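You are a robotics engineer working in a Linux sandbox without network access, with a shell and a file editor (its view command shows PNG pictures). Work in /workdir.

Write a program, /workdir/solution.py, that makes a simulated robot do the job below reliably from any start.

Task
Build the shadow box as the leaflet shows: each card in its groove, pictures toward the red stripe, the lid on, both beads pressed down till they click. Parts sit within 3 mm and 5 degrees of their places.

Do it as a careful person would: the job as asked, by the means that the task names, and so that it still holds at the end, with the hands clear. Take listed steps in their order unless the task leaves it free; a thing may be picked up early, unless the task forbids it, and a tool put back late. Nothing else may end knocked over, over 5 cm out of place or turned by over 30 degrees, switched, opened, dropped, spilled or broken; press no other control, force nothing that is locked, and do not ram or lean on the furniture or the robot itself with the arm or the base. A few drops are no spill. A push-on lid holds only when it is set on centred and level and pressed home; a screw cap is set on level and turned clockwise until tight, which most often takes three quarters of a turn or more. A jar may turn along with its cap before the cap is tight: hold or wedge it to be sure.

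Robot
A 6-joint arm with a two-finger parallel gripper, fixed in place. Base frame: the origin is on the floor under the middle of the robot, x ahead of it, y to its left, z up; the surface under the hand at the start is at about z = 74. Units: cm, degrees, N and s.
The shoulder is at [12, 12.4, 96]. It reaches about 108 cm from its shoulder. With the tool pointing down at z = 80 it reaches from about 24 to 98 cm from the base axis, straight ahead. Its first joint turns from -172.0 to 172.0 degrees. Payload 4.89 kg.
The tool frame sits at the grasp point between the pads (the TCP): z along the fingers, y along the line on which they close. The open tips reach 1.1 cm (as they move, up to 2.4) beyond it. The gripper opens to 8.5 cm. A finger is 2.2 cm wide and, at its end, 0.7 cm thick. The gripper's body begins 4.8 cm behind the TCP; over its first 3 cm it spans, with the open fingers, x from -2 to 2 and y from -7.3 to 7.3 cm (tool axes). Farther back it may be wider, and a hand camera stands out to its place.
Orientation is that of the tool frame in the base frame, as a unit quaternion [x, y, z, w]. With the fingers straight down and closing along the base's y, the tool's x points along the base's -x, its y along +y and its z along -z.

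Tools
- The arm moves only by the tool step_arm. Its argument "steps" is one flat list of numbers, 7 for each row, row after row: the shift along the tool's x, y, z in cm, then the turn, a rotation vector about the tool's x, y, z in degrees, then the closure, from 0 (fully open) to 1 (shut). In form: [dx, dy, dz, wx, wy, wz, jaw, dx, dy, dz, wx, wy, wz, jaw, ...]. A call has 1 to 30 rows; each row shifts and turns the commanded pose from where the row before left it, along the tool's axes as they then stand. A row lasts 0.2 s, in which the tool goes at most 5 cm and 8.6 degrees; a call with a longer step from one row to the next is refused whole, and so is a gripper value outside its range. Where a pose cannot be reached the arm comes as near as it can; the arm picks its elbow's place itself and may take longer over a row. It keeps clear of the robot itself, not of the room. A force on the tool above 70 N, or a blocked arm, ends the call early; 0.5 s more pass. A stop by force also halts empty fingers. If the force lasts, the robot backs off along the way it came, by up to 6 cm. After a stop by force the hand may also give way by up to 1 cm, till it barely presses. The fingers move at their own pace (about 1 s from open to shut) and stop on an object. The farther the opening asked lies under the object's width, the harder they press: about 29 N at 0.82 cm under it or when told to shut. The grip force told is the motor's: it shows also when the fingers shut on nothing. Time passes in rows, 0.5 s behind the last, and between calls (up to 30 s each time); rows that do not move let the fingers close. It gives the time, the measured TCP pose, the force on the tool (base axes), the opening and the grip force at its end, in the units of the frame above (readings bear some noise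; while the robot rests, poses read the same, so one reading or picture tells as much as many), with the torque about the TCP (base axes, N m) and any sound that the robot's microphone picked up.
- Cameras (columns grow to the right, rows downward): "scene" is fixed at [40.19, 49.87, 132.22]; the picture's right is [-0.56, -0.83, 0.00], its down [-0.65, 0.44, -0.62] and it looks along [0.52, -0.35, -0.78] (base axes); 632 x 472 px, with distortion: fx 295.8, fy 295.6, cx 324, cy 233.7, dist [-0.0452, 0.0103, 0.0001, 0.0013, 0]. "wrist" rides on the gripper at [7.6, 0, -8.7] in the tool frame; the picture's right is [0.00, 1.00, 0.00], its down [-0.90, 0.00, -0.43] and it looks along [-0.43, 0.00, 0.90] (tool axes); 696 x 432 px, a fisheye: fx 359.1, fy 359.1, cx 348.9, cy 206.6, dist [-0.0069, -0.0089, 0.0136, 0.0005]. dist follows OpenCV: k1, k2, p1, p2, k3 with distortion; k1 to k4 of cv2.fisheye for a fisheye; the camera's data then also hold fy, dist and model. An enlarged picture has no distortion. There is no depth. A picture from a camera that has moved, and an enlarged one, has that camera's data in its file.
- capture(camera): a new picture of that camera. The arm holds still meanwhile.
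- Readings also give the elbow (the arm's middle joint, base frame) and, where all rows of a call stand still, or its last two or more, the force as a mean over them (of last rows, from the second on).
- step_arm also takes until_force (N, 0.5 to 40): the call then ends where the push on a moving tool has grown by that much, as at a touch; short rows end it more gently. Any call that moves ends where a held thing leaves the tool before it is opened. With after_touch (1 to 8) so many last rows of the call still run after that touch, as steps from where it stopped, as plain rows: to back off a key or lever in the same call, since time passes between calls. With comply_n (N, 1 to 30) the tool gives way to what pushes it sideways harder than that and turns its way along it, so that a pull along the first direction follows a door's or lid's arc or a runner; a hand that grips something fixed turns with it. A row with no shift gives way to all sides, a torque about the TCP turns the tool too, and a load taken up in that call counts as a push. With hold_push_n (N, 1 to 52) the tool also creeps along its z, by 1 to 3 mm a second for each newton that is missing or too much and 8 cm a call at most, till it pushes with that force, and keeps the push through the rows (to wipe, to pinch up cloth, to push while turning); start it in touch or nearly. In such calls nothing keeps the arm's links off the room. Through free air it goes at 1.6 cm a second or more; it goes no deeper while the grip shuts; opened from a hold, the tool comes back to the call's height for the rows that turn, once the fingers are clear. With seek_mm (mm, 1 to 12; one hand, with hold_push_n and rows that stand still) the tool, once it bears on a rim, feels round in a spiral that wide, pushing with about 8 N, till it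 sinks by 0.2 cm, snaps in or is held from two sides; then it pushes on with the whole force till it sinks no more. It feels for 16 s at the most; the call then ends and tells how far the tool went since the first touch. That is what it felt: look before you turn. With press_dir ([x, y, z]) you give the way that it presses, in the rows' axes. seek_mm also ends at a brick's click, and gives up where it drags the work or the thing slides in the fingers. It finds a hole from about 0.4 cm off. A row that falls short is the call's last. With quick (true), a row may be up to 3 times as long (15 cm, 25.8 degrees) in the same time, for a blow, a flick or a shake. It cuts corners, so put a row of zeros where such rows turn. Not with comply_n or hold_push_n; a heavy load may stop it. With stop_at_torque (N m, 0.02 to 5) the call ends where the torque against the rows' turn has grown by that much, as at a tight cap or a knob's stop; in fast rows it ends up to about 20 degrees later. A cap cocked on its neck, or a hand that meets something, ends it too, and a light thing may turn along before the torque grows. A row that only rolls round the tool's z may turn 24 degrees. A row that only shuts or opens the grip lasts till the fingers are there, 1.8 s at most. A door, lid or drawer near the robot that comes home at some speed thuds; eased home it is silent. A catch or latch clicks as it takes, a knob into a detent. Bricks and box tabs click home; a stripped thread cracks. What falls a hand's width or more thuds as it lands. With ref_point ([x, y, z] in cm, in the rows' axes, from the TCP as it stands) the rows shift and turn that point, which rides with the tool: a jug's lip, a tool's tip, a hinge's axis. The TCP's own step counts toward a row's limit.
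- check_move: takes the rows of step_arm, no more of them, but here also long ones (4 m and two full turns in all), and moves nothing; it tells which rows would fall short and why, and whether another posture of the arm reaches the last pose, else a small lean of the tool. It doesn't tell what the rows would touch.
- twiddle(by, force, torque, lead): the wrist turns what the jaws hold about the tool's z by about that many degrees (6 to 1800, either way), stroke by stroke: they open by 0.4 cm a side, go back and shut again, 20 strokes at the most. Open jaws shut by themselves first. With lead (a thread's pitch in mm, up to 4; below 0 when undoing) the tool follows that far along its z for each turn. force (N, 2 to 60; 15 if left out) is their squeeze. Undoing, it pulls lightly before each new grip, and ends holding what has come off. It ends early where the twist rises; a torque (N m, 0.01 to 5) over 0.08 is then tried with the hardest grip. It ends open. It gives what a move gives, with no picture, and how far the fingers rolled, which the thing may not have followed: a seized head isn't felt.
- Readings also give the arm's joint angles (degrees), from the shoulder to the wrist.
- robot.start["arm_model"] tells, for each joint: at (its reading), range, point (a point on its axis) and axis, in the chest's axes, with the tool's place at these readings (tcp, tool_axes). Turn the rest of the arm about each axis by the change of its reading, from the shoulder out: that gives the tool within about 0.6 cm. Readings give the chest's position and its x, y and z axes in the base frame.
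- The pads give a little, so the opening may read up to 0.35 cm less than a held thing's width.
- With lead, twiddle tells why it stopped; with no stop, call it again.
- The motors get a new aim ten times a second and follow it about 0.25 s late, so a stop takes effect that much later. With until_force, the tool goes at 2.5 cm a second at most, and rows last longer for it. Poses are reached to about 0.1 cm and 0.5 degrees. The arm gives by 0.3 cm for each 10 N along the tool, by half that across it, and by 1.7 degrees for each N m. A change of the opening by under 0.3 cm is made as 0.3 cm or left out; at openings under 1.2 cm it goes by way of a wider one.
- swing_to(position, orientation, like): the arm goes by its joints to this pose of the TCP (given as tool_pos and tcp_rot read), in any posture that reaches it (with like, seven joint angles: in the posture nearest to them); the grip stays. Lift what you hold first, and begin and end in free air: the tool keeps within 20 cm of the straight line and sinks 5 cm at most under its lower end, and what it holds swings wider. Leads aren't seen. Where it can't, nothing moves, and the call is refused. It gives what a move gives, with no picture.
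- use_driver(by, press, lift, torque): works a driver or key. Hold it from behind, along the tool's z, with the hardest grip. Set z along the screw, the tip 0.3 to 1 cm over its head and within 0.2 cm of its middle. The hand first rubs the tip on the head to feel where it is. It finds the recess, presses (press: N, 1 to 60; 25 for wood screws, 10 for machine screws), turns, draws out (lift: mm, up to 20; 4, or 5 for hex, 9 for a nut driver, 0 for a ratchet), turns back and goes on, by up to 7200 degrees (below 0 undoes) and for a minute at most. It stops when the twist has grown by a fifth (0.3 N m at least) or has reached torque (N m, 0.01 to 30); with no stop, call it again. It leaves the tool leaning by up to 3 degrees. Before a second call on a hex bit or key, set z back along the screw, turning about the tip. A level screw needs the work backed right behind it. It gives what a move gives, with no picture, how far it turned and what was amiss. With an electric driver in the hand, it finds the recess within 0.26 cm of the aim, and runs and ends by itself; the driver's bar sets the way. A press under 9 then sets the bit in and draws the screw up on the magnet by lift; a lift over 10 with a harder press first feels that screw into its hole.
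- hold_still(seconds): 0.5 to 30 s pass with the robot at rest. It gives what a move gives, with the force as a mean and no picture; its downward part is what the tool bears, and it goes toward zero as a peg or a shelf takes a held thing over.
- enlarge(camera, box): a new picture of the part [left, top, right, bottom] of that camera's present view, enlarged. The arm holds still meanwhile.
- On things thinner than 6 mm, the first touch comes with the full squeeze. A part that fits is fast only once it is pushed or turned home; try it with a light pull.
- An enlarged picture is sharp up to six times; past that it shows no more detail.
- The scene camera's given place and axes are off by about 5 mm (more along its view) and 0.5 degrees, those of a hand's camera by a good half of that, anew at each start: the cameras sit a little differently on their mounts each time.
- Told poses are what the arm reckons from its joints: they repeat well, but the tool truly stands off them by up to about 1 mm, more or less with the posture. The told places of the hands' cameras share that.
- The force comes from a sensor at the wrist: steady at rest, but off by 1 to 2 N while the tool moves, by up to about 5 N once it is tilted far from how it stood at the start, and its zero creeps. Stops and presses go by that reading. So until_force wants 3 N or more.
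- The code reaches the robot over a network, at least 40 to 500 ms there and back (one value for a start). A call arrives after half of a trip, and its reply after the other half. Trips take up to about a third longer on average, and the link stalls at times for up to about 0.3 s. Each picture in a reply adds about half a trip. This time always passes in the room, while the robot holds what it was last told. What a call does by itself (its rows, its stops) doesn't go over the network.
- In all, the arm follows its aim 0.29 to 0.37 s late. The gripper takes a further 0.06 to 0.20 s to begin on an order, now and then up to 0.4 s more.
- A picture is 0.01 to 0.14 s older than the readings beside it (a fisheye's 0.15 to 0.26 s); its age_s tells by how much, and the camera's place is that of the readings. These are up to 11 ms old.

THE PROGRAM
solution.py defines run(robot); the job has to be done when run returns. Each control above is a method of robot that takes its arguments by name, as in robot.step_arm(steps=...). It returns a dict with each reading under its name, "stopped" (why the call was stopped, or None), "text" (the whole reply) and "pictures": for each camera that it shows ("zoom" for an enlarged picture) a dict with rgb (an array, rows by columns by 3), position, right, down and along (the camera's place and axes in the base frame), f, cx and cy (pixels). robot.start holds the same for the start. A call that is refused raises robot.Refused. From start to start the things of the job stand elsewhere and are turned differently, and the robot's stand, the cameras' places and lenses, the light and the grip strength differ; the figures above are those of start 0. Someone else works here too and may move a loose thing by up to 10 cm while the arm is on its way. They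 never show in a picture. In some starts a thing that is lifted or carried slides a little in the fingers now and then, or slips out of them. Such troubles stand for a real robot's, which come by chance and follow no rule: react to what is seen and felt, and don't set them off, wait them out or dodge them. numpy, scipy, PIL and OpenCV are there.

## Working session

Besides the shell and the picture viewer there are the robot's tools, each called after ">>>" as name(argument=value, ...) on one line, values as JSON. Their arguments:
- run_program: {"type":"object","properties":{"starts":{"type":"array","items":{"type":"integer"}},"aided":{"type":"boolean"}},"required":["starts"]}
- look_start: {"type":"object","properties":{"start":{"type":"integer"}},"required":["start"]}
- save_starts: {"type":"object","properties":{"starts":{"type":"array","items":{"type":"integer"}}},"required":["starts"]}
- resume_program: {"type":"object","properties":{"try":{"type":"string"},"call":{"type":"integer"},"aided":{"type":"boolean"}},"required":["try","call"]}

Start 0 reads:
t: 0.0
tool_pos: [58.17, -10.28, 104.46]
tcp_rot: [0.0, 1.0, 0.0, 0.0]
force: [0.0, 0.0, 0.0]
wrist_torque: [0.0, 0.0, 0.0]
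gripper_width: 8.52
finger_force: 0.1
joint angles: [-25.8, 4.7, 0.0, 99.6, 104.3, 90.0, -25.8]
elbow: [9.4, -0.91, 138.41]
chest position: [-0.01, 0.01, 95.99]
chest axes: [[1.0, 0.0004, 0.0], [-0.0004, 1.0, 0.0], [0.0, 0.0, 1.0]]
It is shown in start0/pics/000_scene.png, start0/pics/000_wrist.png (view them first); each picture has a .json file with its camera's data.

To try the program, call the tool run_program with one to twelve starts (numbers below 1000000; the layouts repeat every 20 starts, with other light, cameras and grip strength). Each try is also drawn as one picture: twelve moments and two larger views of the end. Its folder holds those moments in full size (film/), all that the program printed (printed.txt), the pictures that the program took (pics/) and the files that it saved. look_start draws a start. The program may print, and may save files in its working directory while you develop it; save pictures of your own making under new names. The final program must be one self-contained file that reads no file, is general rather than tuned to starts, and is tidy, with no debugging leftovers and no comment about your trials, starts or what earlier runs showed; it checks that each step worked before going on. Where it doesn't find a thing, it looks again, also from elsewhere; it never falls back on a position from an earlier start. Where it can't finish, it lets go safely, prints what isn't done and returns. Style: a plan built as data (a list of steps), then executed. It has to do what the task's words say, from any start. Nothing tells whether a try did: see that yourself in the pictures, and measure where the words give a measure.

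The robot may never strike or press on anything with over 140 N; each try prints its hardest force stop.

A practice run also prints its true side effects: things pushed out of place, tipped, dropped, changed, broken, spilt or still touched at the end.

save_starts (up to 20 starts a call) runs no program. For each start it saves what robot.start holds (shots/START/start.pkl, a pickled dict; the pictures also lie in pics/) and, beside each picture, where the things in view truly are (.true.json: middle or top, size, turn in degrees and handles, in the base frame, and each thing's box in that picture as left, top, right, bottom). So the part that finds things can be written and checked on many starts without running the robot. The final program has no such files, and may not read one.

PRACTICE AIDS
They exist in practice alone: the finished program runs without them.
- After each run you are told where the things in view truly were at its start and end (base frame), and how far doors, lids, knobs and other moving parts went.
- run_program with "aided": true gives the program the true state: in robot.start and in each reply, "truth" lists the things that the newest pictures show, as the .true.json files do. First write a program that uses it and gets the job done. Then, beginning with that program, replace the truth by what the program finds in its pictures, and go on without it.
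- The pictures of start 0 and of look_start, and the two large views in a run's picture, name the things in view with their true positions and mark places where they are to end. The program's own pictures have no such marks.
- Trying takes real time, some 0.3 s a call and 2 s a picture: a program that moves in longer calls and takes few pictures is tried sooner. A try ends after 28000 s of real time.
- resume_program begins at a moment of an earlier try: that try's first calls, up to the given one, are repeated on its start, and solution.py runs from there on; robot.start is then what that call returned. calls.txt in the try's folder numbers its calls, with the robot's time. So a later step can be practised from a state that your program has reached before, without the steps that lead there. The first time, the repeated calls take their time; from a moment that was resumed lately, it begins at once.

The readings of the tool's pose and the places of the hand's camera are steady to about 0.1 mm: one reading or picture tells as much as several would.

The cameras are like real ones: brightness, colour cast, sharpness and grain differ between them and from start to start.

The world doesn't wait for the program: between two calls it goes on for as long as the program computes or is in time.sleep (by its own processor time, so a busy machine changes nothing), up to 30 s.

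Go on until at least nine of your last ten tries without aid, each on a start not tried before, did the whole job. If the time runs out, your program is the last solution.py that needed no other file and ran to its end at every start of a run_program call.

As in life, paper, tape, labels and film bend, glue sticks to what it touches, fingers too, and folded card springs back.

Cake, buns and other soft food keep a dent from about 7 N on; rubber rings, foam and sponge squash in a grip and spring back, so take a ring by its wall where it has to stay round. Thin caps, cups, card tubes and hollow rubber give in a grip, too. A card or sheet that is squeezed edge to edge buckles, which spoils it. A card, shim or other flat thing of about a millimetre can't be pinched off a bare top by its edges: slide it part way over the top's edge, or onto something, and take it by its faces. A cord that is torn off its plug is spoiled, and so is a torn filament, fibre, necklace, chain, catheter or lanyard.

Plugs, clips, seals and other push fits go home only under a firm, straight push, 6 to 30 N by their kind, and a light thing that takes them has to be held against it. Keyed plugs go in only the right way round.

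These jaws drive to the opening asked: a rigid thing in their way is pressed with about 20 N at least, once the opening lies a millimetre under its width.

```bash
cd /workdir; ls -laR . | head -50; cat start0/pics/*.json; nproc; free -g; python3 -c "import cv2, scipy, numpy; print(cv2.__version__, scipy.__version__, numpy.__version__)"
```

```text
.:
total 16
drwxr-xr-x  4 agent agent 4096 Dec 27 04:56 .
drwxr-xr-x 22 root  root  4096 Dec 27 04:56 ..
drwxr-xr-x  2 agent agent 4096 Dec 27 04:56 pics
drwxr-xr-x  3 agent agent 4096 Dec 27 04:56 start0

./pics:
total 8
drwxr-xr-x 2 agent agent 4096 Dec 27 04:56 .
drwxr-xr-x 4 agent agent 4096 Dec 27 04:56 ..

./start0:
total 12
drwxr-xr-x 3 agent agent 4096 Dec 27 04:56 .
drwxr-xr-x 4 agent agent 4096 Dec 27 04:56 ..
drwxr-xr-x 2 agent agent 4096 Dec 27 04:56 pics

./start0/pics:
total 892
drwxr-xr-x 2 agent agent   4096 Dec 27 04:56 .
drwxr-xr-x 3 agent agent   4096 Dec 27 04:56 ..
-rw-r--r-- 1 agent agent    273 Jan  1  1970 000_scene.json
-rw-r--r-- 1 agent agent 443915 Jan  1  1970 000_scene.png
-rw-r--r-- 1 agent agent    270 Jan  1  1970 000_wrist.json
-rw-r--r-- 1 agent agent 449593 Jan  1  1970 000_wrist.png
{"position": [40.19, 49.87, 132.22], "right": [-0.561, -0.8278, 0.0], "down": [-0.6473, 0.4387, -0.6234], "along": [0.516, -0.3497, -0.7819], "f": 295.8, "cx": 324.0, "cy": 233.7, "fy": 295.6, "dist": [-0.0452, 0.0103, 0.0001, 0.0013, 0], "model": "radial", "age_s": 0.059}{"position": [50.56, -10.31, 113.14], "right": [-0.001, 1.0, 0.0012], "down": [0.9031, 0.0003, 0.4295], "along": [0.4295, 0.0015, -0.9031], "f": 359.1, "cx": 348.9, "cy": 206.6, "fy": 359.1, "dist": [-0.0069, -0.0089, 0.0136, 0.0005], "model": "fisheye", "age_s": 0.233}2
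               total        used        free      shared  buff/cache   available
Mem:               3           0           3           0           0           3
Swap:              0           0           0
4.12.0 1.16.1 2.3.5
```

View /workdir/start0/pics/000_scene.png

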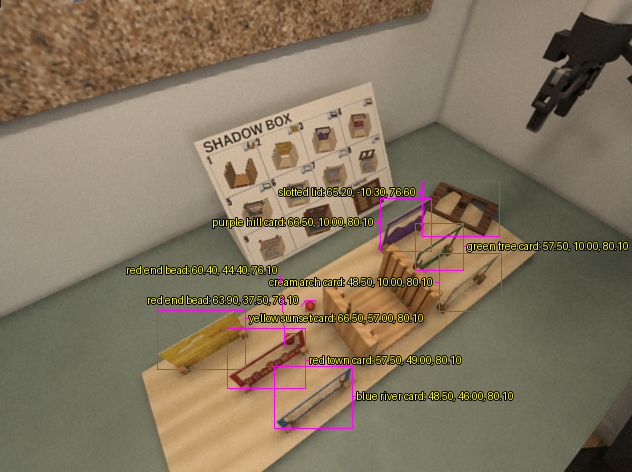

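View /workdir/start0/pics/000_wrist.png

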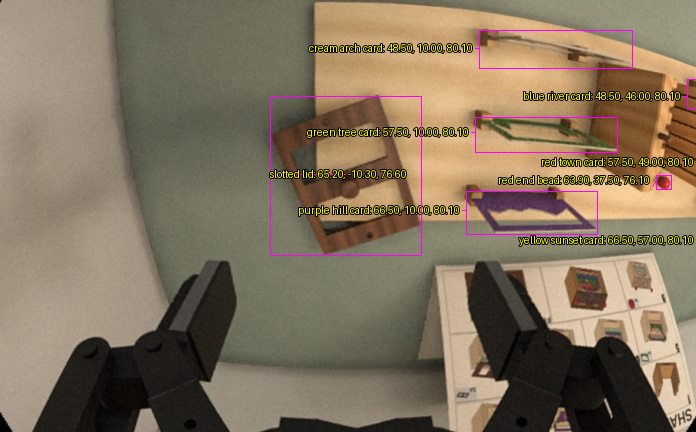

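>>> save_starts(starts=[0,1,2,3,4,5,6,7,8,9,10,11,12,13,14,15,16,17,18,19])

```text
shots/0: start.pkl, pics/000_scene.true.json, pics/000_wrist.true.json
shots/1: start.pkl, pics/000_scene.true.json, pics/000_wrist.true.json
shots/2: start.pkl, pics/000_scene.true.json, pics/000_wrist.true.json
shots/3: start.pkl, pics/000_scene.true.json, pics/000_wrist.true.json
shots/4: start.pkl, pics/000_scene.true.json, pics/000_wrist.true.json
shots/5: start.pkl, pics/000_scene.true.json, pics/000_wrist.true.json
shots/6: start.pkl, pics/000_scene.true.json, pics/000_wrist.true.json
shots/7: start.pkl, pics/000_scene.true.json, pics/000_wrist.true.json
shots/8: start.pkl, pics/000_scene.true.json, pics/000_wrist.true.json
shots/9: start.pkl, pics/000_scene.true.json, pics/000_wrist.true.json
shots/10: start.pkl, pics/000_scene.true.json, pics/000_wrist.true.json
shots/11: start.pkl, pics/000_scene.true.json, pics/000_wrist.true.json
shots/12: start.pkl, pics/000_scene.true.json, pics/000_wrist.true.json
shots/13: start.pkl, pics/000_scene.true.json, pics/000_wrist.true.json
shots/14: start.pkl, pics/000_scene.true.json, pics/000_wrist.true.json
shots/15: start.pkl, pics/000_scene.true.json, pics/000_wrist.true.json
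shots/16: start.pkl, pics/000_scene.true.json, pics/000_wrist.true.json
shots/17: start.pkl, pics/000_scene.true.json, pics/000_wrist.true.json
shots/18: start.pkl, pics/000_scene.true.json, pics/000_wrist.true.json
shots/19: start.pkl, pics/000_scene.true.json, pics/000_wrist.true.json
```

>>> look_start(start=1)

```text
t: 0.0
tool_pos: [42.98, 27.85, 106.05]
tcp_rot: [0.0, 1.0, -0.001, -0.001]
force: [0.0, 0.0, 0.0]
wrist_torque: [0.0, 0.0, 0.0]
gripper_width: 8.51
finger_force: 0.0
joint angles: [20.1, -5.4, 0.0, 107.2, 101.7, 90.0, 20.1]
elbow: [1.98, -0.7, 138.3]
chest position: [0.01, 0.01, 95.99]
chest axes: [[1.0, 0.0, 0.0], [0.0, 1.0, 0.0], [0.0, 0.0, 1.0]]
pictures: runs/002_start1/pics/000_scene.png, runs/002_start1/pics/000_wrist.png
```

```bash
cd /workdir; ls -R shots/0 runs; cat shots/0/pics/000_scene.true.json | python3 -m json.tool | head -300; python3 -c "
import pickle
d=pickle.load(open('shots/0/start.pkl','rb'))
for k,v in d.items():
    if k=='pictures':
        for c,p in v.items(): print(c,{a:(b if a!='rgb' else b.shape) for a,b in p.items()})
    else: print(k,repr(v))
"
```

```text
runs:
002_start1

runs/002_start1:
pics

runs/002_start1/pics:
000_scene.json
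000_scene.png
000_wrist.json
000_wrist.png

shots/0:
pics
start.pkl

shots/0/pics:
000_scene.json
000_scene.png
000_scene.true.json
000_wrist.json
000_wrist.png
000_wrist.true.json
{
    "time_s": 0.0,
    "things": [
        {
            "name": "yellow sunset card",
            "centre": [
                66.5,
                57.0,
                80.1
            ],
            "size": [
                12.8,
                0.2,
                10.0
            ],
            "yaw": -90.0,
            "tilt": 0,
            "foot_top_z": [
                75.1,
                85.1
            ],
            "box": [
                157,
                310,
                245,
                369
            ]
        },
        {
            "name": "purple hill card",
            "centre": [
                66.5,
                10.0,
                80.1
            ],
            "size": [
                12.8,
                0.2,
                10.0
            ],
            "yaw": -90.0,
            "tilt": 0,
            "foot_top_z": [
                75.1,
                85.1
            ],
            "box": [
                380,
                198,
                431,
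                251
            ]
        },
        {
            "name": "red town card",
            "centre": [
                57.5,
                49.0,
                80.1
            ],
            "size": [
                12.8,
                0.2,
                10.0
            ],
            "yaw": -90.0,
            "tilt": 0,
            "foot_top_z": [
                75.1,
                85.1
            ],
            "box": [
                227,
                328,
                305,
                388
            ]
        },
        {
            "name": "green tree card",
            "centre": [
                57.5,
                10.0,
                80.1
            ],
            "size": [
                12.8,
                0.2,
                10.0
            ],
            "yaw": -90.0,
            "tilt": 0,
            "foot_top_z": [
                75.1,
                85.1
            ],
            "box": [
                415,
                223,
                463,
                270
            ]
        },
        {
            "name": "blue river card",
            "centre": [
                48.5,
                46.0,
                80.1
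            ],
            "size": [
                12.8,
                0.2,
                10.0
            ],
            "yaw": -90.0,
            "tilt": 0,
            "foot_top_z": [
                75.1,
                85.1
            ],
            "box": [
                274,
                366,
                352,
                428
            ]
        },
        {
            "name": "cream arch card",
            "centre": [
                48.5,
                10.0,
                80.1
            ],
            "size": [
                12.8,
                0.2,
                10.0
            ],
            "yaw": -90.0,
            "tilt": 0,
            "foot_top_z": [
                75.1,
                85.1
            ],
            "box": [
                439,
                253,
                501,
                311
            ]
        },
        {
            "name": "slotted lid",
            "centre": [
                65.2,
                -10.3,
                76.6
            ],
            "size": [
                16.2,
                12.4,
                3.1
            ],
            "yaw": -160.0,
            "tilt": 0,
            "foot_top_z": [
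                75.1,
                78.2
            ],
            "box": [
                422,
                181,
                499,
                236
            ]
        },
        {
            "name": "red end bead",
            "centre": [
                63.9,
                37.5,
                76.1
            ],
            "size": [
                2.0,
                2.0,
                2.0
            ],
            "yaw": 68.0,
            "tilt": 0,
            "foot_top_z": [
                75.1,
                77.1
            ],
            "box": [
                305,
                300,
                315,
                311
            ]
        },
        {
            "name": "red end bead",
            "centre": [
                60.4,
                44.4,
                76.1
            ],
            "size": [
                2.0,
                2.0,
                2.0
            ],
            "yaw": -79.0,
            "tilt": 0,
            "foot_top_z": [
                75.1,
                77.1
            ],
            "box": [
                284,
                333,
                295,
                345
            ]
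        }
    ]
}
stopped None
text 't: 0.0\ntool_pos: [58.17, -10.28, 104.46]\ntcp_rot: [0.0, 1.0, 0.0, 0.0]\nforce: [0.0, 0.0, 0.0]\nwrist_torque: [0.0, 0.0, 0.0]\ngripper_width: 8.52\nfinger_force: 0.1\njoint angles: [-25.8, 4.7, 0.0, 99.6, 104.3, 90.0, -25.8]\nelbow: [9.4, -0.91, 138.41]\nchest position: [-0.01, 0.01, 95.99]\nchest axes: [[1.0, 0.0004, 0.0], [-0.0004, 1.0, 0.0], [0.0, 0.0, 1.0]]'
t 0.0
tool_pos [58.17, -10.28, 104.46]
tcp_rot [0.0, 1.0, 0.0, 0.0]
force [0.0, 0.0, 0.0]
wrist_torque [0.0, 0.0, 0.0]
gripper_width 8.52
finger_force 0.1
joint angles [-25.8, 4.7, 0.0, 99.6, 104.3, 90.0, -25.8]
elbow [9.4, -0.91, 138.41]
chest position [-0.01, 0.01, 95.99]
chest axes [[1.0, 0.0004, 0.0], [-0.0004, 1.0, 0.0], [0.0, 0.0, 1.0]]
scene {'position': array([ 40.19,  49.87, 132.22]), 'right': array([-0.561 , -0.8278,  0.    ]), 'down': array([-0.6473,  0.4387, -0.6234]), 'along': array([ 0.516 , -0.3497, -0.7819]), 'f': 295.8, 'cx': 324.0, 'cy': 233.7, 'fy': 295.6, 'dist': array([-0.0452,  0.0103,  0.0001,  0.0013,  0.    ]), 'model': 'radial', 'age_s': 0.059, 'rgb': (472, 632, 3)}
wrist {'position': array([ 50.56, -10.31, 113.14]), 'right': array([-0.001 ,  1.    ,  0.0012]), 'down': array([9.031e-01, 3.000e-04, 4.295e-01]), 'along': array([ 0.4295,  0.0015, -0.9031]), 'f': 359.1, 'cx': 348.9, 'cy': 206.6, 'fy': 359.1, 'dist': array([-0.0069, -0.0089,  0.0136,  0.0005]), 'model': 'fisheye', 'age_s': 0.233, 'rgb': (432, 696, 3)}
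arm_model {'at': [-25.77, 4.69, 0.0, 99.64, 104.33, 90.0, -25.78], 'range': [[-170.0, 170.0], [-95.0, 112.0], [0.0, 0.0], [2.0, 164.0], [-66.0, 273.0], [-170.0, 170.0], [-175.0, 175.0]], 'point': [[6.0, 0.0, 0.0], [12.0, 12.43, 0.0], [12.0, 12.43, 0.0], [9.43, -0.88, 42.36], [43.64, -17.39, 32.65], [49.16, -5.96, 32.65], [58.16, -10.3, 22.65]], 'axis': [[0.0, 0.0, 1.0], [0.4348, 0.9005, 0.0], [0.0, 0.0, 0.0], [0.4348, 0.9005, 0.0], [-0.4348, -0.9005, 0.0], [-0.9005, 0.4348, 0.0], [0.0, 0.0, -1.0]], 'slides': [False, False, False, False, False, False, False], 'tcp': [58.16, -10.3, 8.45], 'tool_axes': [[-1.0, -0.0001, 0.0], [-0.0001, 1.0, 0.0], [0.0, 0.0, -1.0]]}
```

View /workdir/runs/002_start1/pics/000_scene.png

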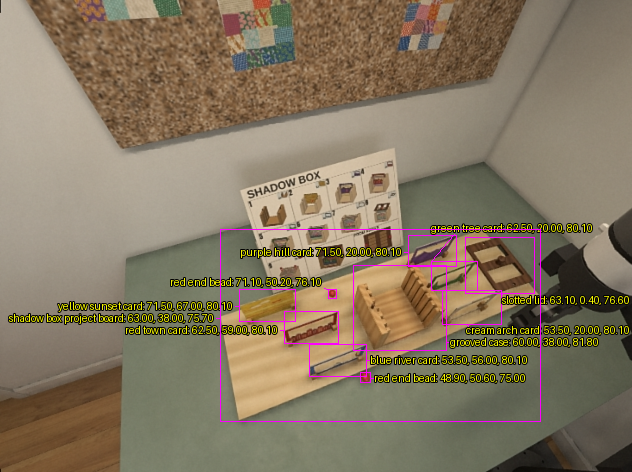

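View /workdir/runs/002_start1/pics/000_wrist.png

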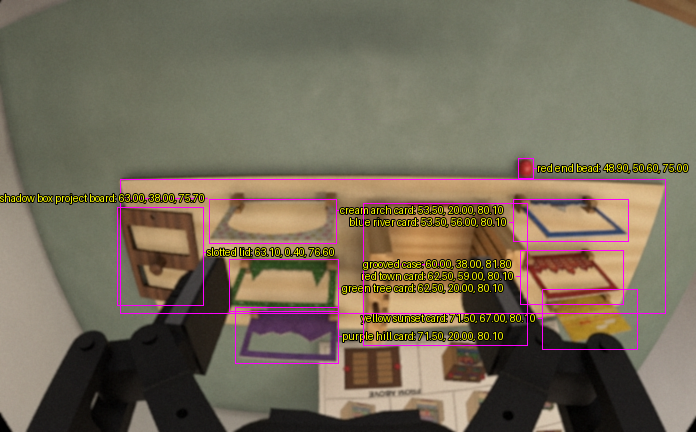

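```bash
cd /workdir; cat > tab.py <<'E'
import json,pickle
for s in range(20):
    d=pickle.load(open(f'shots/{s}/start.pkl','rb'))
    print('---',s,d['tool_pos'],d['tcp_rot'],d['joint angles'],d['chest position'],'scene',d['pictures']['scene']['position'],d['pictures']['scene']['f'],d['pictures']['scene']['rgb'].shape,'wrist',d['pictures']['wrist']['f'],d['pictures']['wrist']['rgb'].shape,d['pictures']['wrist']['model'])
    seen=set()
    for c in ('scene','wrist'):
        for t in json.load(open(f'shots/{s}/pics/000_{c}.true.json'))['things']:
            k=(t['name'],tuple(t.get('centre',t.get('top',[]))))
            if k in seen: continue
            seen.add(k)
            print('   ',{a:b for a,b in t.items() if a not in('box',)}.values())
E
python3 tab.py | sed 's/dict_values//' | head -150
```

```text
--- 0 [58.17, -10.28, 104.46] [0.0, 1.0, 0.0, 0.0] [-25.8, 4.7, 0.0, 99.6, 104.3, 90.0, -25.8] [-0.01, 0.01, 95.99] scene [ 40.19  49.87 132.22] 295.8 (472, 632, 3) wrist 359.1 (432, 696, 3) fisheye
    (['yellow sunset card', [66.5, 57.0, 80.1], [12.8, 0.2, 10.0], -90.0, 0, [75.1, 85.1]])
    (['purple hill card', [66.5, 10.0, 80.1], [12.8, 0.2, 10.0], -90.0, 0, [75.1, 85.1]])
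    (['red town card', [57.5, 49.0, 80.1], [12.8, 0.2, 10.0], -90.0, 0, [75.1, 85.1]])
    (['green tree card', [57.5, 10.0, 80.1], [12.8, 0.2, 10.0], -90.0, 0, [75.1, 85.1]])
    (['blue river card', [48.5, 46.0, 80.1], [12.8, 0.2, 10.0], -90.0, 0, [75.1, 85.1]])
    (['cream arch card', [48.5, 10.0, 80.1], [12.8, 0.2, 10.0], -90.0, 0, [75.1, 85.1]])
    (['slotted lid', [65.2, -10.3, 76.6], [16.2, 12.4, 3.1], -160.0, 0, [75.1, 78.2]])
    (['red end bead', [63.9, 37.5, 76.1], [2.0, 2.0, 2.0], 68.0, 0, [75.1, 77.1]])
    (['red end bead', [60.4, 44.4, 76.1], [2.0, 2.0, 2.0], -79.0, 0, [75.1, 77.1]])
--- 1 [42.98, 27.85, 106.05] [0.0, 1.0, -0.001, -0.001] [20.1, -5.4, 0.0, 107.2, 101.7, 90.0, 20.1] [0.01, 0.01, 95.99] scene [ 40.21  64.92 148.22] 292.2 (472, 632, 3) wrist 359.1 (432, 696, 3) fisheye
    (['yellow sunset card', [71.5, 67.0, 80.1], [12.8, 0.2, 10.0], -90.0, 0, [75.1, 85.1]])
    (['purple hill card', [71.5, 20.0, 80.1], [12.8, 0.2, 10.0], -90.0, 0, [75.1, 85.1]])
    (['red town card', [62.5, 59.0, 80.1], [12.8, 0.2, 10.0], -90.0, 0, [75.1, 85.1]])
    (['green tree card', [62.5, 20.0, 80.1], [12.8, 0.2, 10.0], -90.0, 0, [75.1, 85.1]])
    (['blue river card', [53.5, 56.0, 80.1], [12.8, 0.2, 10.0], -90.0, 0, [75.1, 85.1]])
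    (['cream arch card', [53.5, 20.0, 80.1], [12.8, 0.2, 10.0], -90.0, 0, [75.1, 85.1]])
    (['slotted lid', [63.1, 0.4, 76.6], [16.2, 12.4, 3.1], 176.0, 0, [75.1, 78.2]])
    (['red end bead', [71.1, 50.2, 76.1], [2.0, 2.0, 2.0], 83.0, 0, [75.1, 77.1]])
    (['red end bead', [48.9, 50.6, 75.0], [2.0, 2.0, 2.0], -86.0, 90, [73.6, 76.3]])
    (['grooved case', [60.0, 38.0, 81.8], [16.2, 12.4, 13.4], -90.0, 0, [75.1, 88.4]])
    (['shadow box project board', [63.0, 38.0, 75.7], [84.0, 25.0, 3.5], -90.0, 0, [74.0, 77.5]])
--- 2 [19.57, 58.53, 107.47] [-0.002, 1.0, 0.0, 0.0] [64.0, 13.3, 0.0, 85.0, 98.3, 90.0, 63.9] [0.0, 0.02, 96.0] scene [ 40.02  64.91 148.15] 279.6 (472, 632, 3) wrist 359.1 (432, 696, 3) fisheye
    (['yellow sunset card', [71.5, 57.0, 80.1], [12.8, 0.2, 10.0], -90.0, 0, [75.1, 85.1]])
    (['purple hill card', [71.5, 10.0, 80.1], [12.8, 0.2, 10.0], -90.0, 0, [75.1, 85.1]])
    (['red town card', [62.5, 49.0, 80.1], [12.8, 0.2, 10.0], -90.0, 0, [75.1, 85.1]])
    (['green tree card', [62.5, 10.0, 80.1], [12.8, 0.2, 10.0], -90.0, 0, [75.1, 85.1]])
    (['blue river card', [53.5, 46.0, 80.1], [12.8, 0.2, 10.0], -90.0, 0, [75.1, 85.1]])
    (['cream arch card', [53.5, 10.0, 80.1], [12.8, 0.2, 10.0], -90.0, 0, [75.1, 85.1]])
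    (['slotted lid', [71.1, -8.5, 76.6], [16.2, 12.4, 3.1], 157.0, 0, [75.1, 78.2]])
    (['red end bead', [44.0, 38.1, 74.9], [2.0, 2.0, 2.0], 87.0, 90, [73.7, 76.1]])
    (['red end bead', [70.7, 44.4, 76.1], [2.0, 2.0, 2.0], 163.0, 0, [75.1, 77.1]])
--- 3 [48.19, 27.08, 113.05] [0.0, 1.0, 0.0, 0.001] [17.2, -1.2, 0.0, 93.0, 91.9, 90.0, 17.2] [-0.0, 0.01, 96.0] scene [ 22.24  64.84 132.29] 343.2 (472, 632, 3) wrist 359.1 (432, 696, 3) fisheye
    (['yellow sunset card', [66.5, 57.0, 80.1], [12.8, 0.2, 10.0], -90.0, 0, [75.1, 85.1]])
    (['purple hill card', [66.5, 10.0, 80.1], [12.8, 0.2, 10.0], -90.0, 0, [75.1, 85.1]])
    (['red town card', [57.5, 49.0, 80.1], [12.8, 0.2, 10.0], -90.0, 0, [75.1, 85.1]])
    (['green tree card', [57.5, 10.0, 80.1], [12.8, 0.2, 10.0], -90.0, 0, [75.1, 85.1]])
    (['blue river card', [48.5, 46.0, 80.1], [12.8, 0.2, 10.0], -90.0, 0, [75.1, 85.1]])
    (['cream arch card', [48.5, 10.0, 80.1], [12.8, 0.2, 10.0], -90.0, 0, [75.1, 85.1]])
    (['slotted lid', [59.0, -16.1, 76.5], [16.2, 12.4, 3.1], -107.0, 5, [74.0, 78.9]])
    (['red end bead', [66.3, 33.2, 76.1], [2.0, 2.0, 2.0], 81.0, 0, [75.1, 77.1]])
    (['grooved case', [55.0, 28.0, 81.8], [16.2, 12.4, 13.4], -90.0, 0, [75.1, 88.4]])
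    (['shadow box project board', [58.0, 28.0, 75.7], [84.0, 25.0, 3.5], -90.0, 0, [74.0, 77.5]])
--- 4 [29.98, 35.29, 106.79] [-0.001, 1.0, 0.0, 0.0] [37.5, -11.0, 0.0, 110.9, 99.9, 90.0, 37.4] [-0.01, 0.0, 96.0] scene [ 39.97  64.8  148.21] 292.5 (472, 632, 3) wrist 359.1 (432, 696, 3) fisheye
    (['yellow sunset card', [76.5, 37.0, 80.1], [12.8, 0.2, 10.0], -90.0, 0, [75.1, 85.1]])
    (['purple hill card', [76.5, -10.0, 80.1], [12.8, 0.2, 10.0], -90.0, 0, [75.1, 85.1]])
    (['red town card', [67.5, 29.0, 80.1], [12.8, 0.2, 10.0], -90.0, 0, [75.1, 85.1]])
    (['green tree card', [67.5, -10.0, 80.1], [12.8, 0.2, 10.0], -90.0, 0, [75.1, 85.1]])
    (['blue river card', [58.5, 26.0, 80.1], [12.8, 0.2, 10.0], -90.0, 0, [75.1, 85.1]])
    (['cream arch card', [58.5, -10.0, 80.1], [12.8, 0.2, 10.0], -90.0, 0, [75.1, 85.1]])
    (['slotted lid', [75.1, -34.7, 76.6], [16.2, 12.4, 3.1], 12.0, 8, [74.0, 79.1]])
    (['red end bead', [73.1, 37.3, 76.1], [2.0, 2.0, 2.0], 114.0, 0, [75.1, 77.1]])
    (['red end bead', [82.9, 40.3, 75.0], [2.0, 2.0, 2.0], -53.0, 148, [73.4, 76.6]])
--- 5 [55.4, 8.27, 107.03] [-0.001, 1.0, 0.0, 0.0] [-6.0, -0.3, 0.0, 101.0, 100.7, 90.0, -6.1] [0.0, 0.01, 96.0] scene [ 40.07  49.89 148.16] 284.1 (472, 632, 3) wrist 359.1 (432, 696, 3) fisheye
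    (['yellow sunset card', [66.5, 67.0, 80.1], [12.8, 0.2, 10.0], -90.0, 0, [75.1, 85.1]])
    (['purple hill card', [66.5, 20.0, 80.1], [12.8, 0.2, 10.0], -90.0, 0, [75.1, 85.1]])
    (['red town card', [57.5, 59.0, 80.1], [12.8, 0.2, 10.0], -90.0, 0, [75.1, 85.1]])
    (['green tree card', [57.5, 20.0, 80.1], [12.8, 0.2, 10.0], -90.0, 0, [75.1, 85.1]])
    (['blue river card', [48.5, 56.0, 80.1], [12.8, 0.2, 10.0], -90.0, 0, [75.1, 85.1]])
    (['cream arch card', [48.5, 20.0, 80.1], [12.8, 0.2, 10.0], -90.0, 0, [75.1, 85.1]])
    (['slotted lid', [65.7, -4.1, 76.6], [16.2, 12.4, 3.1], 111.0, 6, [74.0, 79.3]])
    (['red end bead', [61.3, 58.1, 76.1], [2.0, 2.0, 2.0], 160.0, 0, [75.1, 77.1]])
    (['red end bead', [39.1, 67.8, 74.9], [2.0, 2.0, 2.0], 83.0, 90, [73.7, 76.1]])
    (['grooved case', [55.0, 38.0, 81.8], [16.2, 12.4, 13.4], -90.0, 0, [75.1, 88.4]])
    (['shadow box project board', [58.0, 38.0, 75.7], [84.0, 25.0, 3.5], -90.0, 0, [74.0, 77.5]])
--- 6 [50.96, 18.03, 109.47] [0.0, 1.0, -0.001, -0.001] [5.8, -3.1, 0.0, 100.1, 96.9, 90.0, 5.9] [0.0, 0.0, 96.01] scene [ 40.06  64.83 148.19] 277.6 (472, 632, 3) wrist 359.1 (432, 696, 3) fisheye
    (['yellow sunset card', [66.5, 52.0, 80.1], [12.8, 0.2, 10.0], -90.0, 0, [75.1, 85.1]])
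    (['purple hill card', [66.5, 5.0, 80.1], [12.8, 0.2, 10.0], -90.0, 0, [75.1, 85.1]])
    (['red town card', [57.5, 44.0, 80.1], [12.8, 0.2, 10.0], -90.0, 0, [75.1, 85.1]])
    (['green tree card', [57.5, 5.0, 80.1], [12.8, 0.2, 10.0], -90.0, 0, [75.1, 85.1]])
    (['blue river card', [48.5, 41.0, 80.1], [12.8, 0.2, 10.0], -90.0, 0, [75.1, 85.1]])
    (['cream arch card', [48.5, 5.0, 80.1], [12.8, 0.2, 10.0], -90.0, 0, [75.1, 85.1]])
    (['slotted lid', [57.1, -11.1, 76.6], [16.2, 12.4, 3.1], -17.0, 0, [75.1, 78.2]])
    (['red end bead', [63.2, 37.3, 76.1], [2.0, 2.0, 2.0], -140.0, 0, [75.1, 77.1]])
    (['red end bead', [52.4, 47.4, 76.1], [2.0, 2.0, 2.0], 151.0, 0, [75.1, 77.1]])
    (['grooved case', [55.0, 23.0, 81.8], [16.2, 12.4, 13.4], -90.0, 0, [75.1, 88.4]])
    (['shadow box project board', [58.0, 23.0, 75.7], [84.0, 25.0, 3.5], -90.0, 0, [74.0, 77.5]])
    (['shadow box leaflet', [85.1, 28.7, 87.3], [42.0, 19.3, 26.5], -87.0, 0, [74.0, 100.5]])
--- 7 [35.11, 40.85, 103.62] [-0.001, 1.0, -0.001, 0.0] [39.0, 0.9, 0.0, 104.9, 105.8, 90.1, 38.9] [0.01, -0.01, 96.0] scene [ 40.15  49.9  132.19] 306.1 (472, 632, 3) wrist 359.1 (432, 696, 3) fisheye
    (['yellow sunset card', [66.5, 57.0, 80.1], [12.8, 0.2, 10.0], -90.0, 0, [75.1, 85.1]])
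    (['purple hill card', [66.5, 10.0, 80.1], [12.8, 0.2, 10.0], -90.0, 0, [75.1, 85.1]])
    (['red town card', [57.5, 49.0, 80.1], [12.8, 0.2, 10.0], -90.0, 0, [75.1, 85.1]])
    (['green tree card', [57.5, 10.0, 80.1], [12.8, 0.2, 10.0], -90.0, 0, [75.1, 85.1]])
    (['blue river card', [48.5, 46.0, 80.1], [12.8, 0.2, 10.0], -90.0, 0, [75.1, 85.1]])
    (['cream arch card', [48.5, 10.0, 80.1], [12.8, 0.2, 10.0], -90.0, 0, [75.1, 85.1]])
    (['slotted lid', [60.5, -14.2, 76.6], [16.2, 12.4, 3.1], -56.0, 6, [74.0, 79.3]])
    (['red end bead', [54.3, 56.3, 76.1], [2.0, 2.0, 2.0], 60.0, 0, [75.1, 77.1]])
    (['grooved case', [55.0, 28.0, 81.8], [16.2, 12.4, 13.4], -90.0, 0, [75.1, 88.4]])
    (['shadow box project board', [58.0, 28.0, 75.7], [84.0, 25.0, 3.5], -90.0, 0, [74.0, 77.5]])
--- 8 [43.57, -17.25, 111.93] [-0.001, 1.0, -0.001, -0.001] [-43.5, -13.7, 0.0, 105.3, 91.6, 90.1, -43.6] [0.01, 0.0, 96.0] scene [ 40.14  64.8  148.25] 324.5 (472, 632, 3) wrist 359.1 (432, 696, 3) fisheye
    (['yellow sunset card', [76.5, 27.0, 80.1], [12.8, 0.2, 10.0], -90.0, 0, [75.1, 85.1]])
    (['purple hill card', [76.5, -20.0, 80.1], [12.8, 0.2, 10.0], -90.0, 0, [75.1, 85.1]])
    (['red town card', [67.5, 19.0, 80.1], [12.8, 0.2, 10.0], -90.0, 0, [75.1, 85.1]])
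    (['green tree card', [67.5, -20.0, 80.1], [12.8, 0.2, 10.0], -90.0, 0, [75.1, 85.1]])
    (['blue river card', [58.5, 16.0, 80.1], [12.8, 0.2, 10.0], -90.0, 0, [75.1, 85.1]])
    (['cream arch card', [58.5, -20.0, 80.1], [12.8, 0.2, 10.0], -90.0, 0, [75.1, 85.1]])
    (['slotted lid', [71.6, -42.9, 76.6], [16.2, 12.4, 3.1], 124.0, 0, [75.1, 78.2]])
    (['red end bead', [49.0, 2.4, 75.0], [2.0, 2.0, 2.0], -94.0, 90, [73.6, 76.3]])
    (['red end bead', [73.5, 10.7, 76.1], [2.0, 2.0, 2.0], -53.0, 0, [75.1, 77.1]])
    (['grooved case', [65.0, -2.0, 81.8], [16.2, 12.4, 13.4], -90.0, 0, [75.1, 88.4]])
--- 9 [46.33, -23.08, 112.62] [0.0, 1.0, 0.0, -0.001] [-46.4, -6.3, 0.0, 98.3, 92.0, 90.1, -46.5] [0.01, -0.02, 96.0] scene [  5.25 -49.93 148.26] 279.9 (472, 632, 3) wrist 359.1 (432, 696, 3) fisheye
    (['yellow sunset card', [87.3, -20.9, 80.1], [12.8, 0.2, 10.0], -135.0, 0, [75.1, 85.1]])
    (['purple hill card', [54.1, -54.1, 80.1], [12.8, 0.2, 10.0], -135.0, 0, [75.1, 85.1]])
    (['red town card', [75.3, -20.2, 80.1], [12.8, 0.2, 10.0], -135.0, 0, [75.1, 85.1]])
    (['green tree card', [47.7, -47.7, 80.1], [12.8, 0.2, 10.0], -135.0, 0, [75.1, 85.1]])
    (['blue river card', [66.8, -15.9, 80.1], [12.8, 0.2, 10.0], -135.0, 0, [75.1, 85.1]])
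    (['cream arch card', [41.4, -41.4, 80.1], [12.8, 0.2, 10.0], -135.0, 0, [75.1, 85.1]])
    (['slotted lid', [38.0, -61.0, 76.6], [16.2, 12.4, 3.1], -45.0, 0, [75.1, 78.2]])
    (['red end bead', [83.7, -14.7, 76.1], [2.0, 2.0, 2.0], 123.0, 0, [75.1, 77.1]])
    (['red end bead', [59.9, -18.9, 76.1], [2.0, 2.0, 2.0], -19.0, 0, [75.1, 77.1]])
    (['grooved case', [58.7, -33.2, 81.8], [16.2, 12.4, 13.4], -135.0, 0, [75.1, 88.4]])
    (['shadow box project board', [60.8, -35.4, 75.7], [84.0, 25.0, 3.5], -135.0, 0, [74.0, 77.5]])
--- 10 [44.01, 35.28, 104.25] [0.001, 1.0, 0.0, -0.001] [27.9, 3.0, 0.0, 101.7, 104.7, 90.0, 28.0] [0.0, -0.01, 96.02] scene [  5.19  50.   148.19] 256.7 (472, 632, 3) wrist 359.1 (432, 696, 3) fisheye
    (['yellow sunset card', [66.5, 62.0, 80.1], [12.8, 0.2, 10.0], -90.0, 0, [75.1, 85.1]])
    (['purple hill card', [66.5, 15.0, 80.1], [12.8, 0.2, 10.0], -90.0, 0, [75.1, 85.1]])
    (['red town card', [57.5, 54.0, 80.1], [12.8, 0.2, 10.0], -90.0, 0, [75.1, 85.1]])
    (['green tree card', [57.5, 15.0, 80.1], [12.8, 0.2, 10.0], -90.0, 0, [75.1, 85.1]])
    (['blue river card', [48.5, 51.0, 80.1], [12.8, 0.2, 10.0], -90.0, 0, [75.1, 85.1]])
    (['cream arch card', [48.5, 15.0, 80.1], [12.8, 0.2, 10.0], -90.0, 0, [75.1, 85.1]])
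    (['slotted lid', [63.1, -7.3, 76.6], [16.2, 12.4, 3.1], -97.0, 0, [75.1, 78.2]])
    (['red end bead', [53.0, 44.3, 76.1], [2.0, 2.0, 2.0], -63.0, 0, [75.1, 77.1]])
    (['grooved case', [55.0, 33.0, 81.8], [16.2, 12.4, 13.4], -90.0, 0, [75.1, 88.4]])
    (['shadow box project board', [58.0, 33.0, 75.7], [84.0, 25.0, 3.5], -90.0, 0, [74.0, 77.5]])
--- 11 [50.09, 36.21, 106.72] [-0.001, 1.0, 0.0, 0.0] [25.8, 9.3, 0.0, 91.0, 100.3, 90.0, 25.7] [0.01, 0.01, 96.01] scene [ 22.21  49.94 132.21] 307.3 (472, 632, 3) wrist 359.1 (432, 696, 3) fisheye
    (['yellow sunset card', [66.5, 62.0, 80.1], [12.8, 0.2, 10.0], -90.0, 0, [75.1, 85.1]])
    (['purple hill card', [66.5, 15.0, 80.1], [12.8, 0.2, 10.0], -90.0, 0, [75.1, 85.1]])
    (['red town card', [57.5, 54.0, 80.1], [12.8, 0.2, 10.0], -90.0, 0, [75.1, 85.1]])
    (['green tree card', [57.5, 15.0, 80.1], [12.8, 0.2, 10.0], -90.0, 0, [75.1, 85.1]])
    (['blue river card', [48.5, 51.0, 80.1], [12.8, 0.2, 10.0], -90.0, 0, [75.1, 85.1]])
    (['cream arch card', [48.5, 15.0, 80.1], [12.8, 0.2, 10.0], -90.0, 0, [75.1, 85.1]])
    (['slotted lid', [59.4, -10.1, 76.5], [16.2, 12.4, 3.1], 0.0, 9, [74.0, 79.0]])
    (['red end bead', [62.7, 65.5, 76.1], [2.0, 2.0, 2.0], -55.0, 0, [75.1, 77.1]])
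    (['red end bead', [46.2, 60.2, 76.1], [2.0, 2.0, 2.0], -125.0, 0, [75.1, 77.1]])
    (['grooved case', [55.0, 33.0, 81.8], [16.2, 12.4, 13.4], -90.0, 0, [75.1, 88.4]])
    (['shadow box project board', [58.0, 33.0, 75.7], [84.0, 25.0, 3.5], -90.0, 0, [74.0, 77.5]])
    (['shadow box leaflet', [85.2, 27.1, 87.3], [42.0, 19.3, 26.5], -94.0, 0, [74.0, 100.5]])
--- 12 [49.62, -33.82, 110.21] [0.001, 1.0, 0.001, 0.0] [-51.9, 6.1, 0.0, 89.5, 95.6, 89.9, -51.8] [-0.0, -0.0, 96.01] scene [ 40.21  49.79 132.29] 318.9 (472, 632, 3) wrist 359.1 (432, 696, 3) fisheye
    (['yellow sunset card', [76.5, 27.0, 80.1], [12.8, 0.2, 10.0], -90.0, 0, [75.1, 85.1]])
    (['purple hill card', [76.5, -20.0, 80.1], [12.8, 0.2, 10.0], -90.0, 0, [75.1, 85.1]])
    (['red town card', [67.5, 19.0, 80.1], [12.8, 0.2, 10.0], -90.0, 0, [75.1, 85.1]])
    (['green tree card', [67.5, -20.0, 80.1], [12.8, 0.2, 10.0], -90.0, 0, [75.1, 85.1]])
    (['blue river card', [58.5, 16.0, 80.1], [12.8, 0.2, 10.0], -90.0, 0, [75.1, 85.1]])
    (['cream arch card', [58.5, -20.0, 80.1], [12.8, 0.2, 10.0], -90.0, 0, [75.1, 85.1]])
    (['slotted lid', [75.2, -43.1, 76.6], [16.2, 12.4, 3.1], 135.0, 0, [75.1, 78.2]])
    (['red end bead', [64.5, 30.0, 76.1], [2.0, 2.0, 2.0], 45.0, 0, [75.1, 77.1]])
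    (['red end bead', [71.0, 10.4, 76.1], [2.0, 2.0, 2.0], -65.0, 0, [75.1, 77.1]])
--- 13 [32.4, -40.23, 104.14] [0.0, 1.0, 0.0, 0.001] [-72.9, -2.2, 0.0, 107.2, 105.0, 89.9, -72.8] [-0.01, 0.0, 96.01] scene [ 39.91 -64.84 148.19] 265.5 (472, 632, 3) wrist 359.1 (432, 696, 3) fisheye
    (['yellow sunset card', [87.3, -20.9, 80.1], [12.8, 0.2, 10.0], -135.0, 0, [75.1, 85.1]])
    (['purple hill card', [54.1, -54.1, 80.1], [12.8, 0.2, 10.0], -135.0, 0, [75.1, 85.1]])
    (['red town card', [75.3, -20.2, 80.1], [12.8, 0.2, 10.0], -135.0, 0, [75.1, 85.1]])
```

```bash
cd /workdir; python3 -c "
import cv2,numpy as np
for c,n in (('scene',3),('wrist',3)):
  for k in range(0,20,9):
    ims=[cv2.resize(cv2.imread(f'shots/{s}/pics/000_{c}.png'),(632,472) if c=='scene' else (640,400)) for s in range(k,min(20,k+9))]
    while len(ims)%3: ims.append(ims[0]*0)
    cv2.imwrite(f'pics/m_{c}_{k}.png',np.vstack([np.hstack(ims[i:i+3]) for i in range(0,len(ims),3)]))
"
```

```text
(no output)
```

```bash
cd /workdir; python3 tab.py | sed 's/dict_values//' | tail -n +147 | grep -v -E "yellow|purple|red town|blue river|cream"
```

```text
--- 13 [32.4, -40.23, 104.14] [0.0, 1.0, 0.0, 0.001] [-72.9, -2.2, 0.0, 107.2, 105.0, 89.9, -72.8] [-0.01, 0.0, 96.01] scene [ 39.91 -64.84 148.19] 265.5 (472, 632, 3) wrist 359.1 (432, 696, 3) fisheye
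    (['green tree card', [47.7, -47.7, 80.1], [12.8, 0.2, 10.0], -135.0, 0, [75.1, 85.1]])
    (['slotted lid', [33.2, -64.5, 76.6], [16.2, 12.4, 3.1], 115.0, 0, [75.1, 78.2]])
    (['red end bead', [69.2, -17.3, 76.1], [2.0, 2.0, 2.0], -71.0, 0, [75.1, 77.1]])
    (['red end bead', [51.4, -18.6, 75.0], [2.0, 2.0, 2.0], -126.0, 90, [73.8, 76.1]])
    (['grooved case', [58.7, -33.2, 81.8], [16.2, 12.4, 13.4], -135.0, 0, [75.1, 88.4]])
    (['shadow box project board', [60.8, -35.4, 75.7], [84.0, 25.0, 3.5], -135.0, 0, [74.0, 77.5]])
--- 14 [55.87, -9.55, 104.79] [0.0, 1.0, 0.0, 0.0] [-26.2, 1.3, 0.0, 102.8, 104.0, 90.0, -26.2] [-0.01, -0.01, 95.99] scene [ 40.17  49.85 132.22] 278.7 (472, 632, 3) wrist 359.1 (432, 696, 3) fisheye
    (['green tree card', [57.5, 10.0, 80.1], [12.8, 0.2, 10.0], -90.0, 0, [75.1, 85.1]])
    (['slotted lid', [57.5, -8.4, 76.6], [16.2, 12.4, 3.1], 29.0, 0, [75.1, 78.2]])
    (['red end bead', [53.3, 49.0, 76.1], [2.0, 2.0, 2.0], -88.0, 0, [75.1, 77.1]])
    (['red end bead', [64.3, 39.2, 76.1], [2.0, 2.0, 2.0], -8.0, 0, [75.1, 77.1]])
--- 15 [46.7, 34.68, 112.7] [-0.003, 1.0, -0.001, 0.002] [26.0, 3.5, 0.0, 88.8, 92.3, 90.2, 25.7] [0.02, -0.0, 95.99] scene [ 22.22  49.87 132.25] 307.8 (472, 632, 3) wrist 359.1 (432, 696, 3) fisheye
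    (['green tree card', [57.5, 15.0, 80.1], [12.8, 0.2, 10.0], -90.0, 0, [75.1, 85.1]])
    (['slotted lid', [64.5, -5.4, 76.6], [16.2, 12.4, 3.1], 139.0, 0, [75.1, 78.2]])
    (['red end bead', [56.3, 44.6, 76.1], [2.0, 2.0, 2.0], -152.0, 0, [75.1, 77.1]])
    (['red end bead', [45.8, 52.4, 76.1], [2.0, 2.0, 2.0], 42.0, 0, [75.1, 77.1]])
    (['grooved case', [55.0, 33.0, 81.8], [16.2, 12.4, 13.4], -90.0, 0, [75.1, 88.4]])
    (['shadow box project board', [58.0, 33.0, 75.7], [84.0, 25.0, 3.5], -90.0, 0, [74.0, 77.5]])
--- 16 [35.34, 31.42, 106.55] [0.0, 1.0, 0.0, 0.0] [28.8, -10.4, 0.0, 110.8, 100.3, 90.0, 28.8] [0.0, 0.01, 96.01] scene [ 40.11  64.79 132.22] 343.5 (472, 632, 3) wrist 359.1 (432, 696, 3) fisheye
    (['green tree card', [67.5, 5.0, 80.1], [12.8, 0.2, 10.0], -90.0, 0, [75.1, 85.1]])
    (['slotted lid', [72.1, -19.2, 76.6], [16.2, 12.4, 3.1], -116.0, 6, [74.0, 79.3]])
    (['red end bead', [72.4, 38.0, 76.1], [2.0, 2.0, 2.0], -138.0, 0, [75.1, 77.1]])
    (['grooved case', [65.0, 23.0, 81.8], [16.2, 12.4, 13.4], -90.0, 0, [75.1, 88.4]])
--- 17 [16.2, 46.99, 111.33] [0.0, 1.0, 0.0, 0.0] [61.6, -3.9, 0.0, 98.1, 94.2, 90.0, 61.6] [-0.0, -0.01, 95.98] scene [ 39.96  64.89 148.16] 328.7 (472, 632, 3) wrist 359.1 (432, 696, 3) fisheye
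    (['green tree card', [57.5, 20.0, 80.1], [12.8, 0.2, 10.0], -90.0, 0, [75.1, 85.1]])
    (['slotted lid', [56.9, -2.3, 76.6], [16.2, 12.4, 3.1], -103.0, 0, [75.1, 78.2]])
    (['red end bead', [47.8, 67.3, 76.1], [2.0, 2.0, 2.0], -136.0, 0, [75.1, 77.1]])
    (['red end bead', [43.8, 48.5, 74.9], [2.0, 2.0, 2.0], 85.0, 90, [73.7, 76.1]])
--- 18 [53.13, 15.92, 111.92] [0.0, 1.0, 0.0, 0.0] [3.0, -1.6, 0.0, 95.1, 93.4, 90.0, 3.0] [0.02, -0.0, 96.0] scene [ 22.23  64.81 148.29] 300.5 (472, 632, 3) wrist 359.1 (432, 696, 3) fisheye
    (['green tree card', [57.5, 0.0, 80.1], [12.8, 0.2, 10.0], -90.0, 0, [75.1, 85.1]])
    (['slotted lid', [63.5, -21.6, 76.6], [16.2, 12.4, 3.1], -37.0, 0, [75.1, 78.2]])
    (['red end bead', [55.3, 29.7, 76.1], [2.0, 2.0, 2.0], -144.0, 0, [75.1, 77.1]])
    (['red end bead', [63.2, 48.2, 76.1], [2.0, 2.0, 2.0], 131.0, 0, [75.1, 77.1]])
    (['grooved case', [55.0, 18.0, 81.8], [16.2, 12.4, 13.4], -90.0, 0, [75.1, 88.4]])
    (['shadow box project board', [58.0, 18.0, 75.7], [84.0, 25.0, 3.5], -90.0, 0, [74.0, 77.5]])
    (['shadow box leaflet', [83.3, 28.3, 87.3], [42.0, 19.3, 26.5], -91.0, 0, [74.0, 100.5]])
--- 19 [56.79, -3.02, 108.79] [-0.001, 1.0, 0.0, 0.0] [-18.7, 0.4, 0.0, 97.7, 98.0, 90.0, -18.8] [0.01, -0.01, 96.0] scene [ 22.2   64.87 148.23] 313.9 (472, 632, 3) wrist 359.1 (432, 696, 3) fisheye
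    (['green tree card', [57.5, 10.0, 80.1], [12.8, 0.2, 10.0], -90.0, 0, [75.1, 85.1]])
    (['slotted lid', [65.2, -8.1, 76.6], [16.2, 12.4, 3.1], 59.0, 0, [75.1, 78.2]])
    (['red end bead', [47.1, 60.2, 76.1], [2.0, 2.0, 2.0], 142.0, 0, [75.1, 77.1]])
    (['red end bead', [40.3, 49.7, 75.0], [2.0, 2.0, 2.0], -54.0, 90, [73.6, 76.3]])
    (['grooved case', [55.0, 28.0, 81.8], [16.2, 12.4, 13.4], -90.0, 0, [75.1, 88.4]])
```

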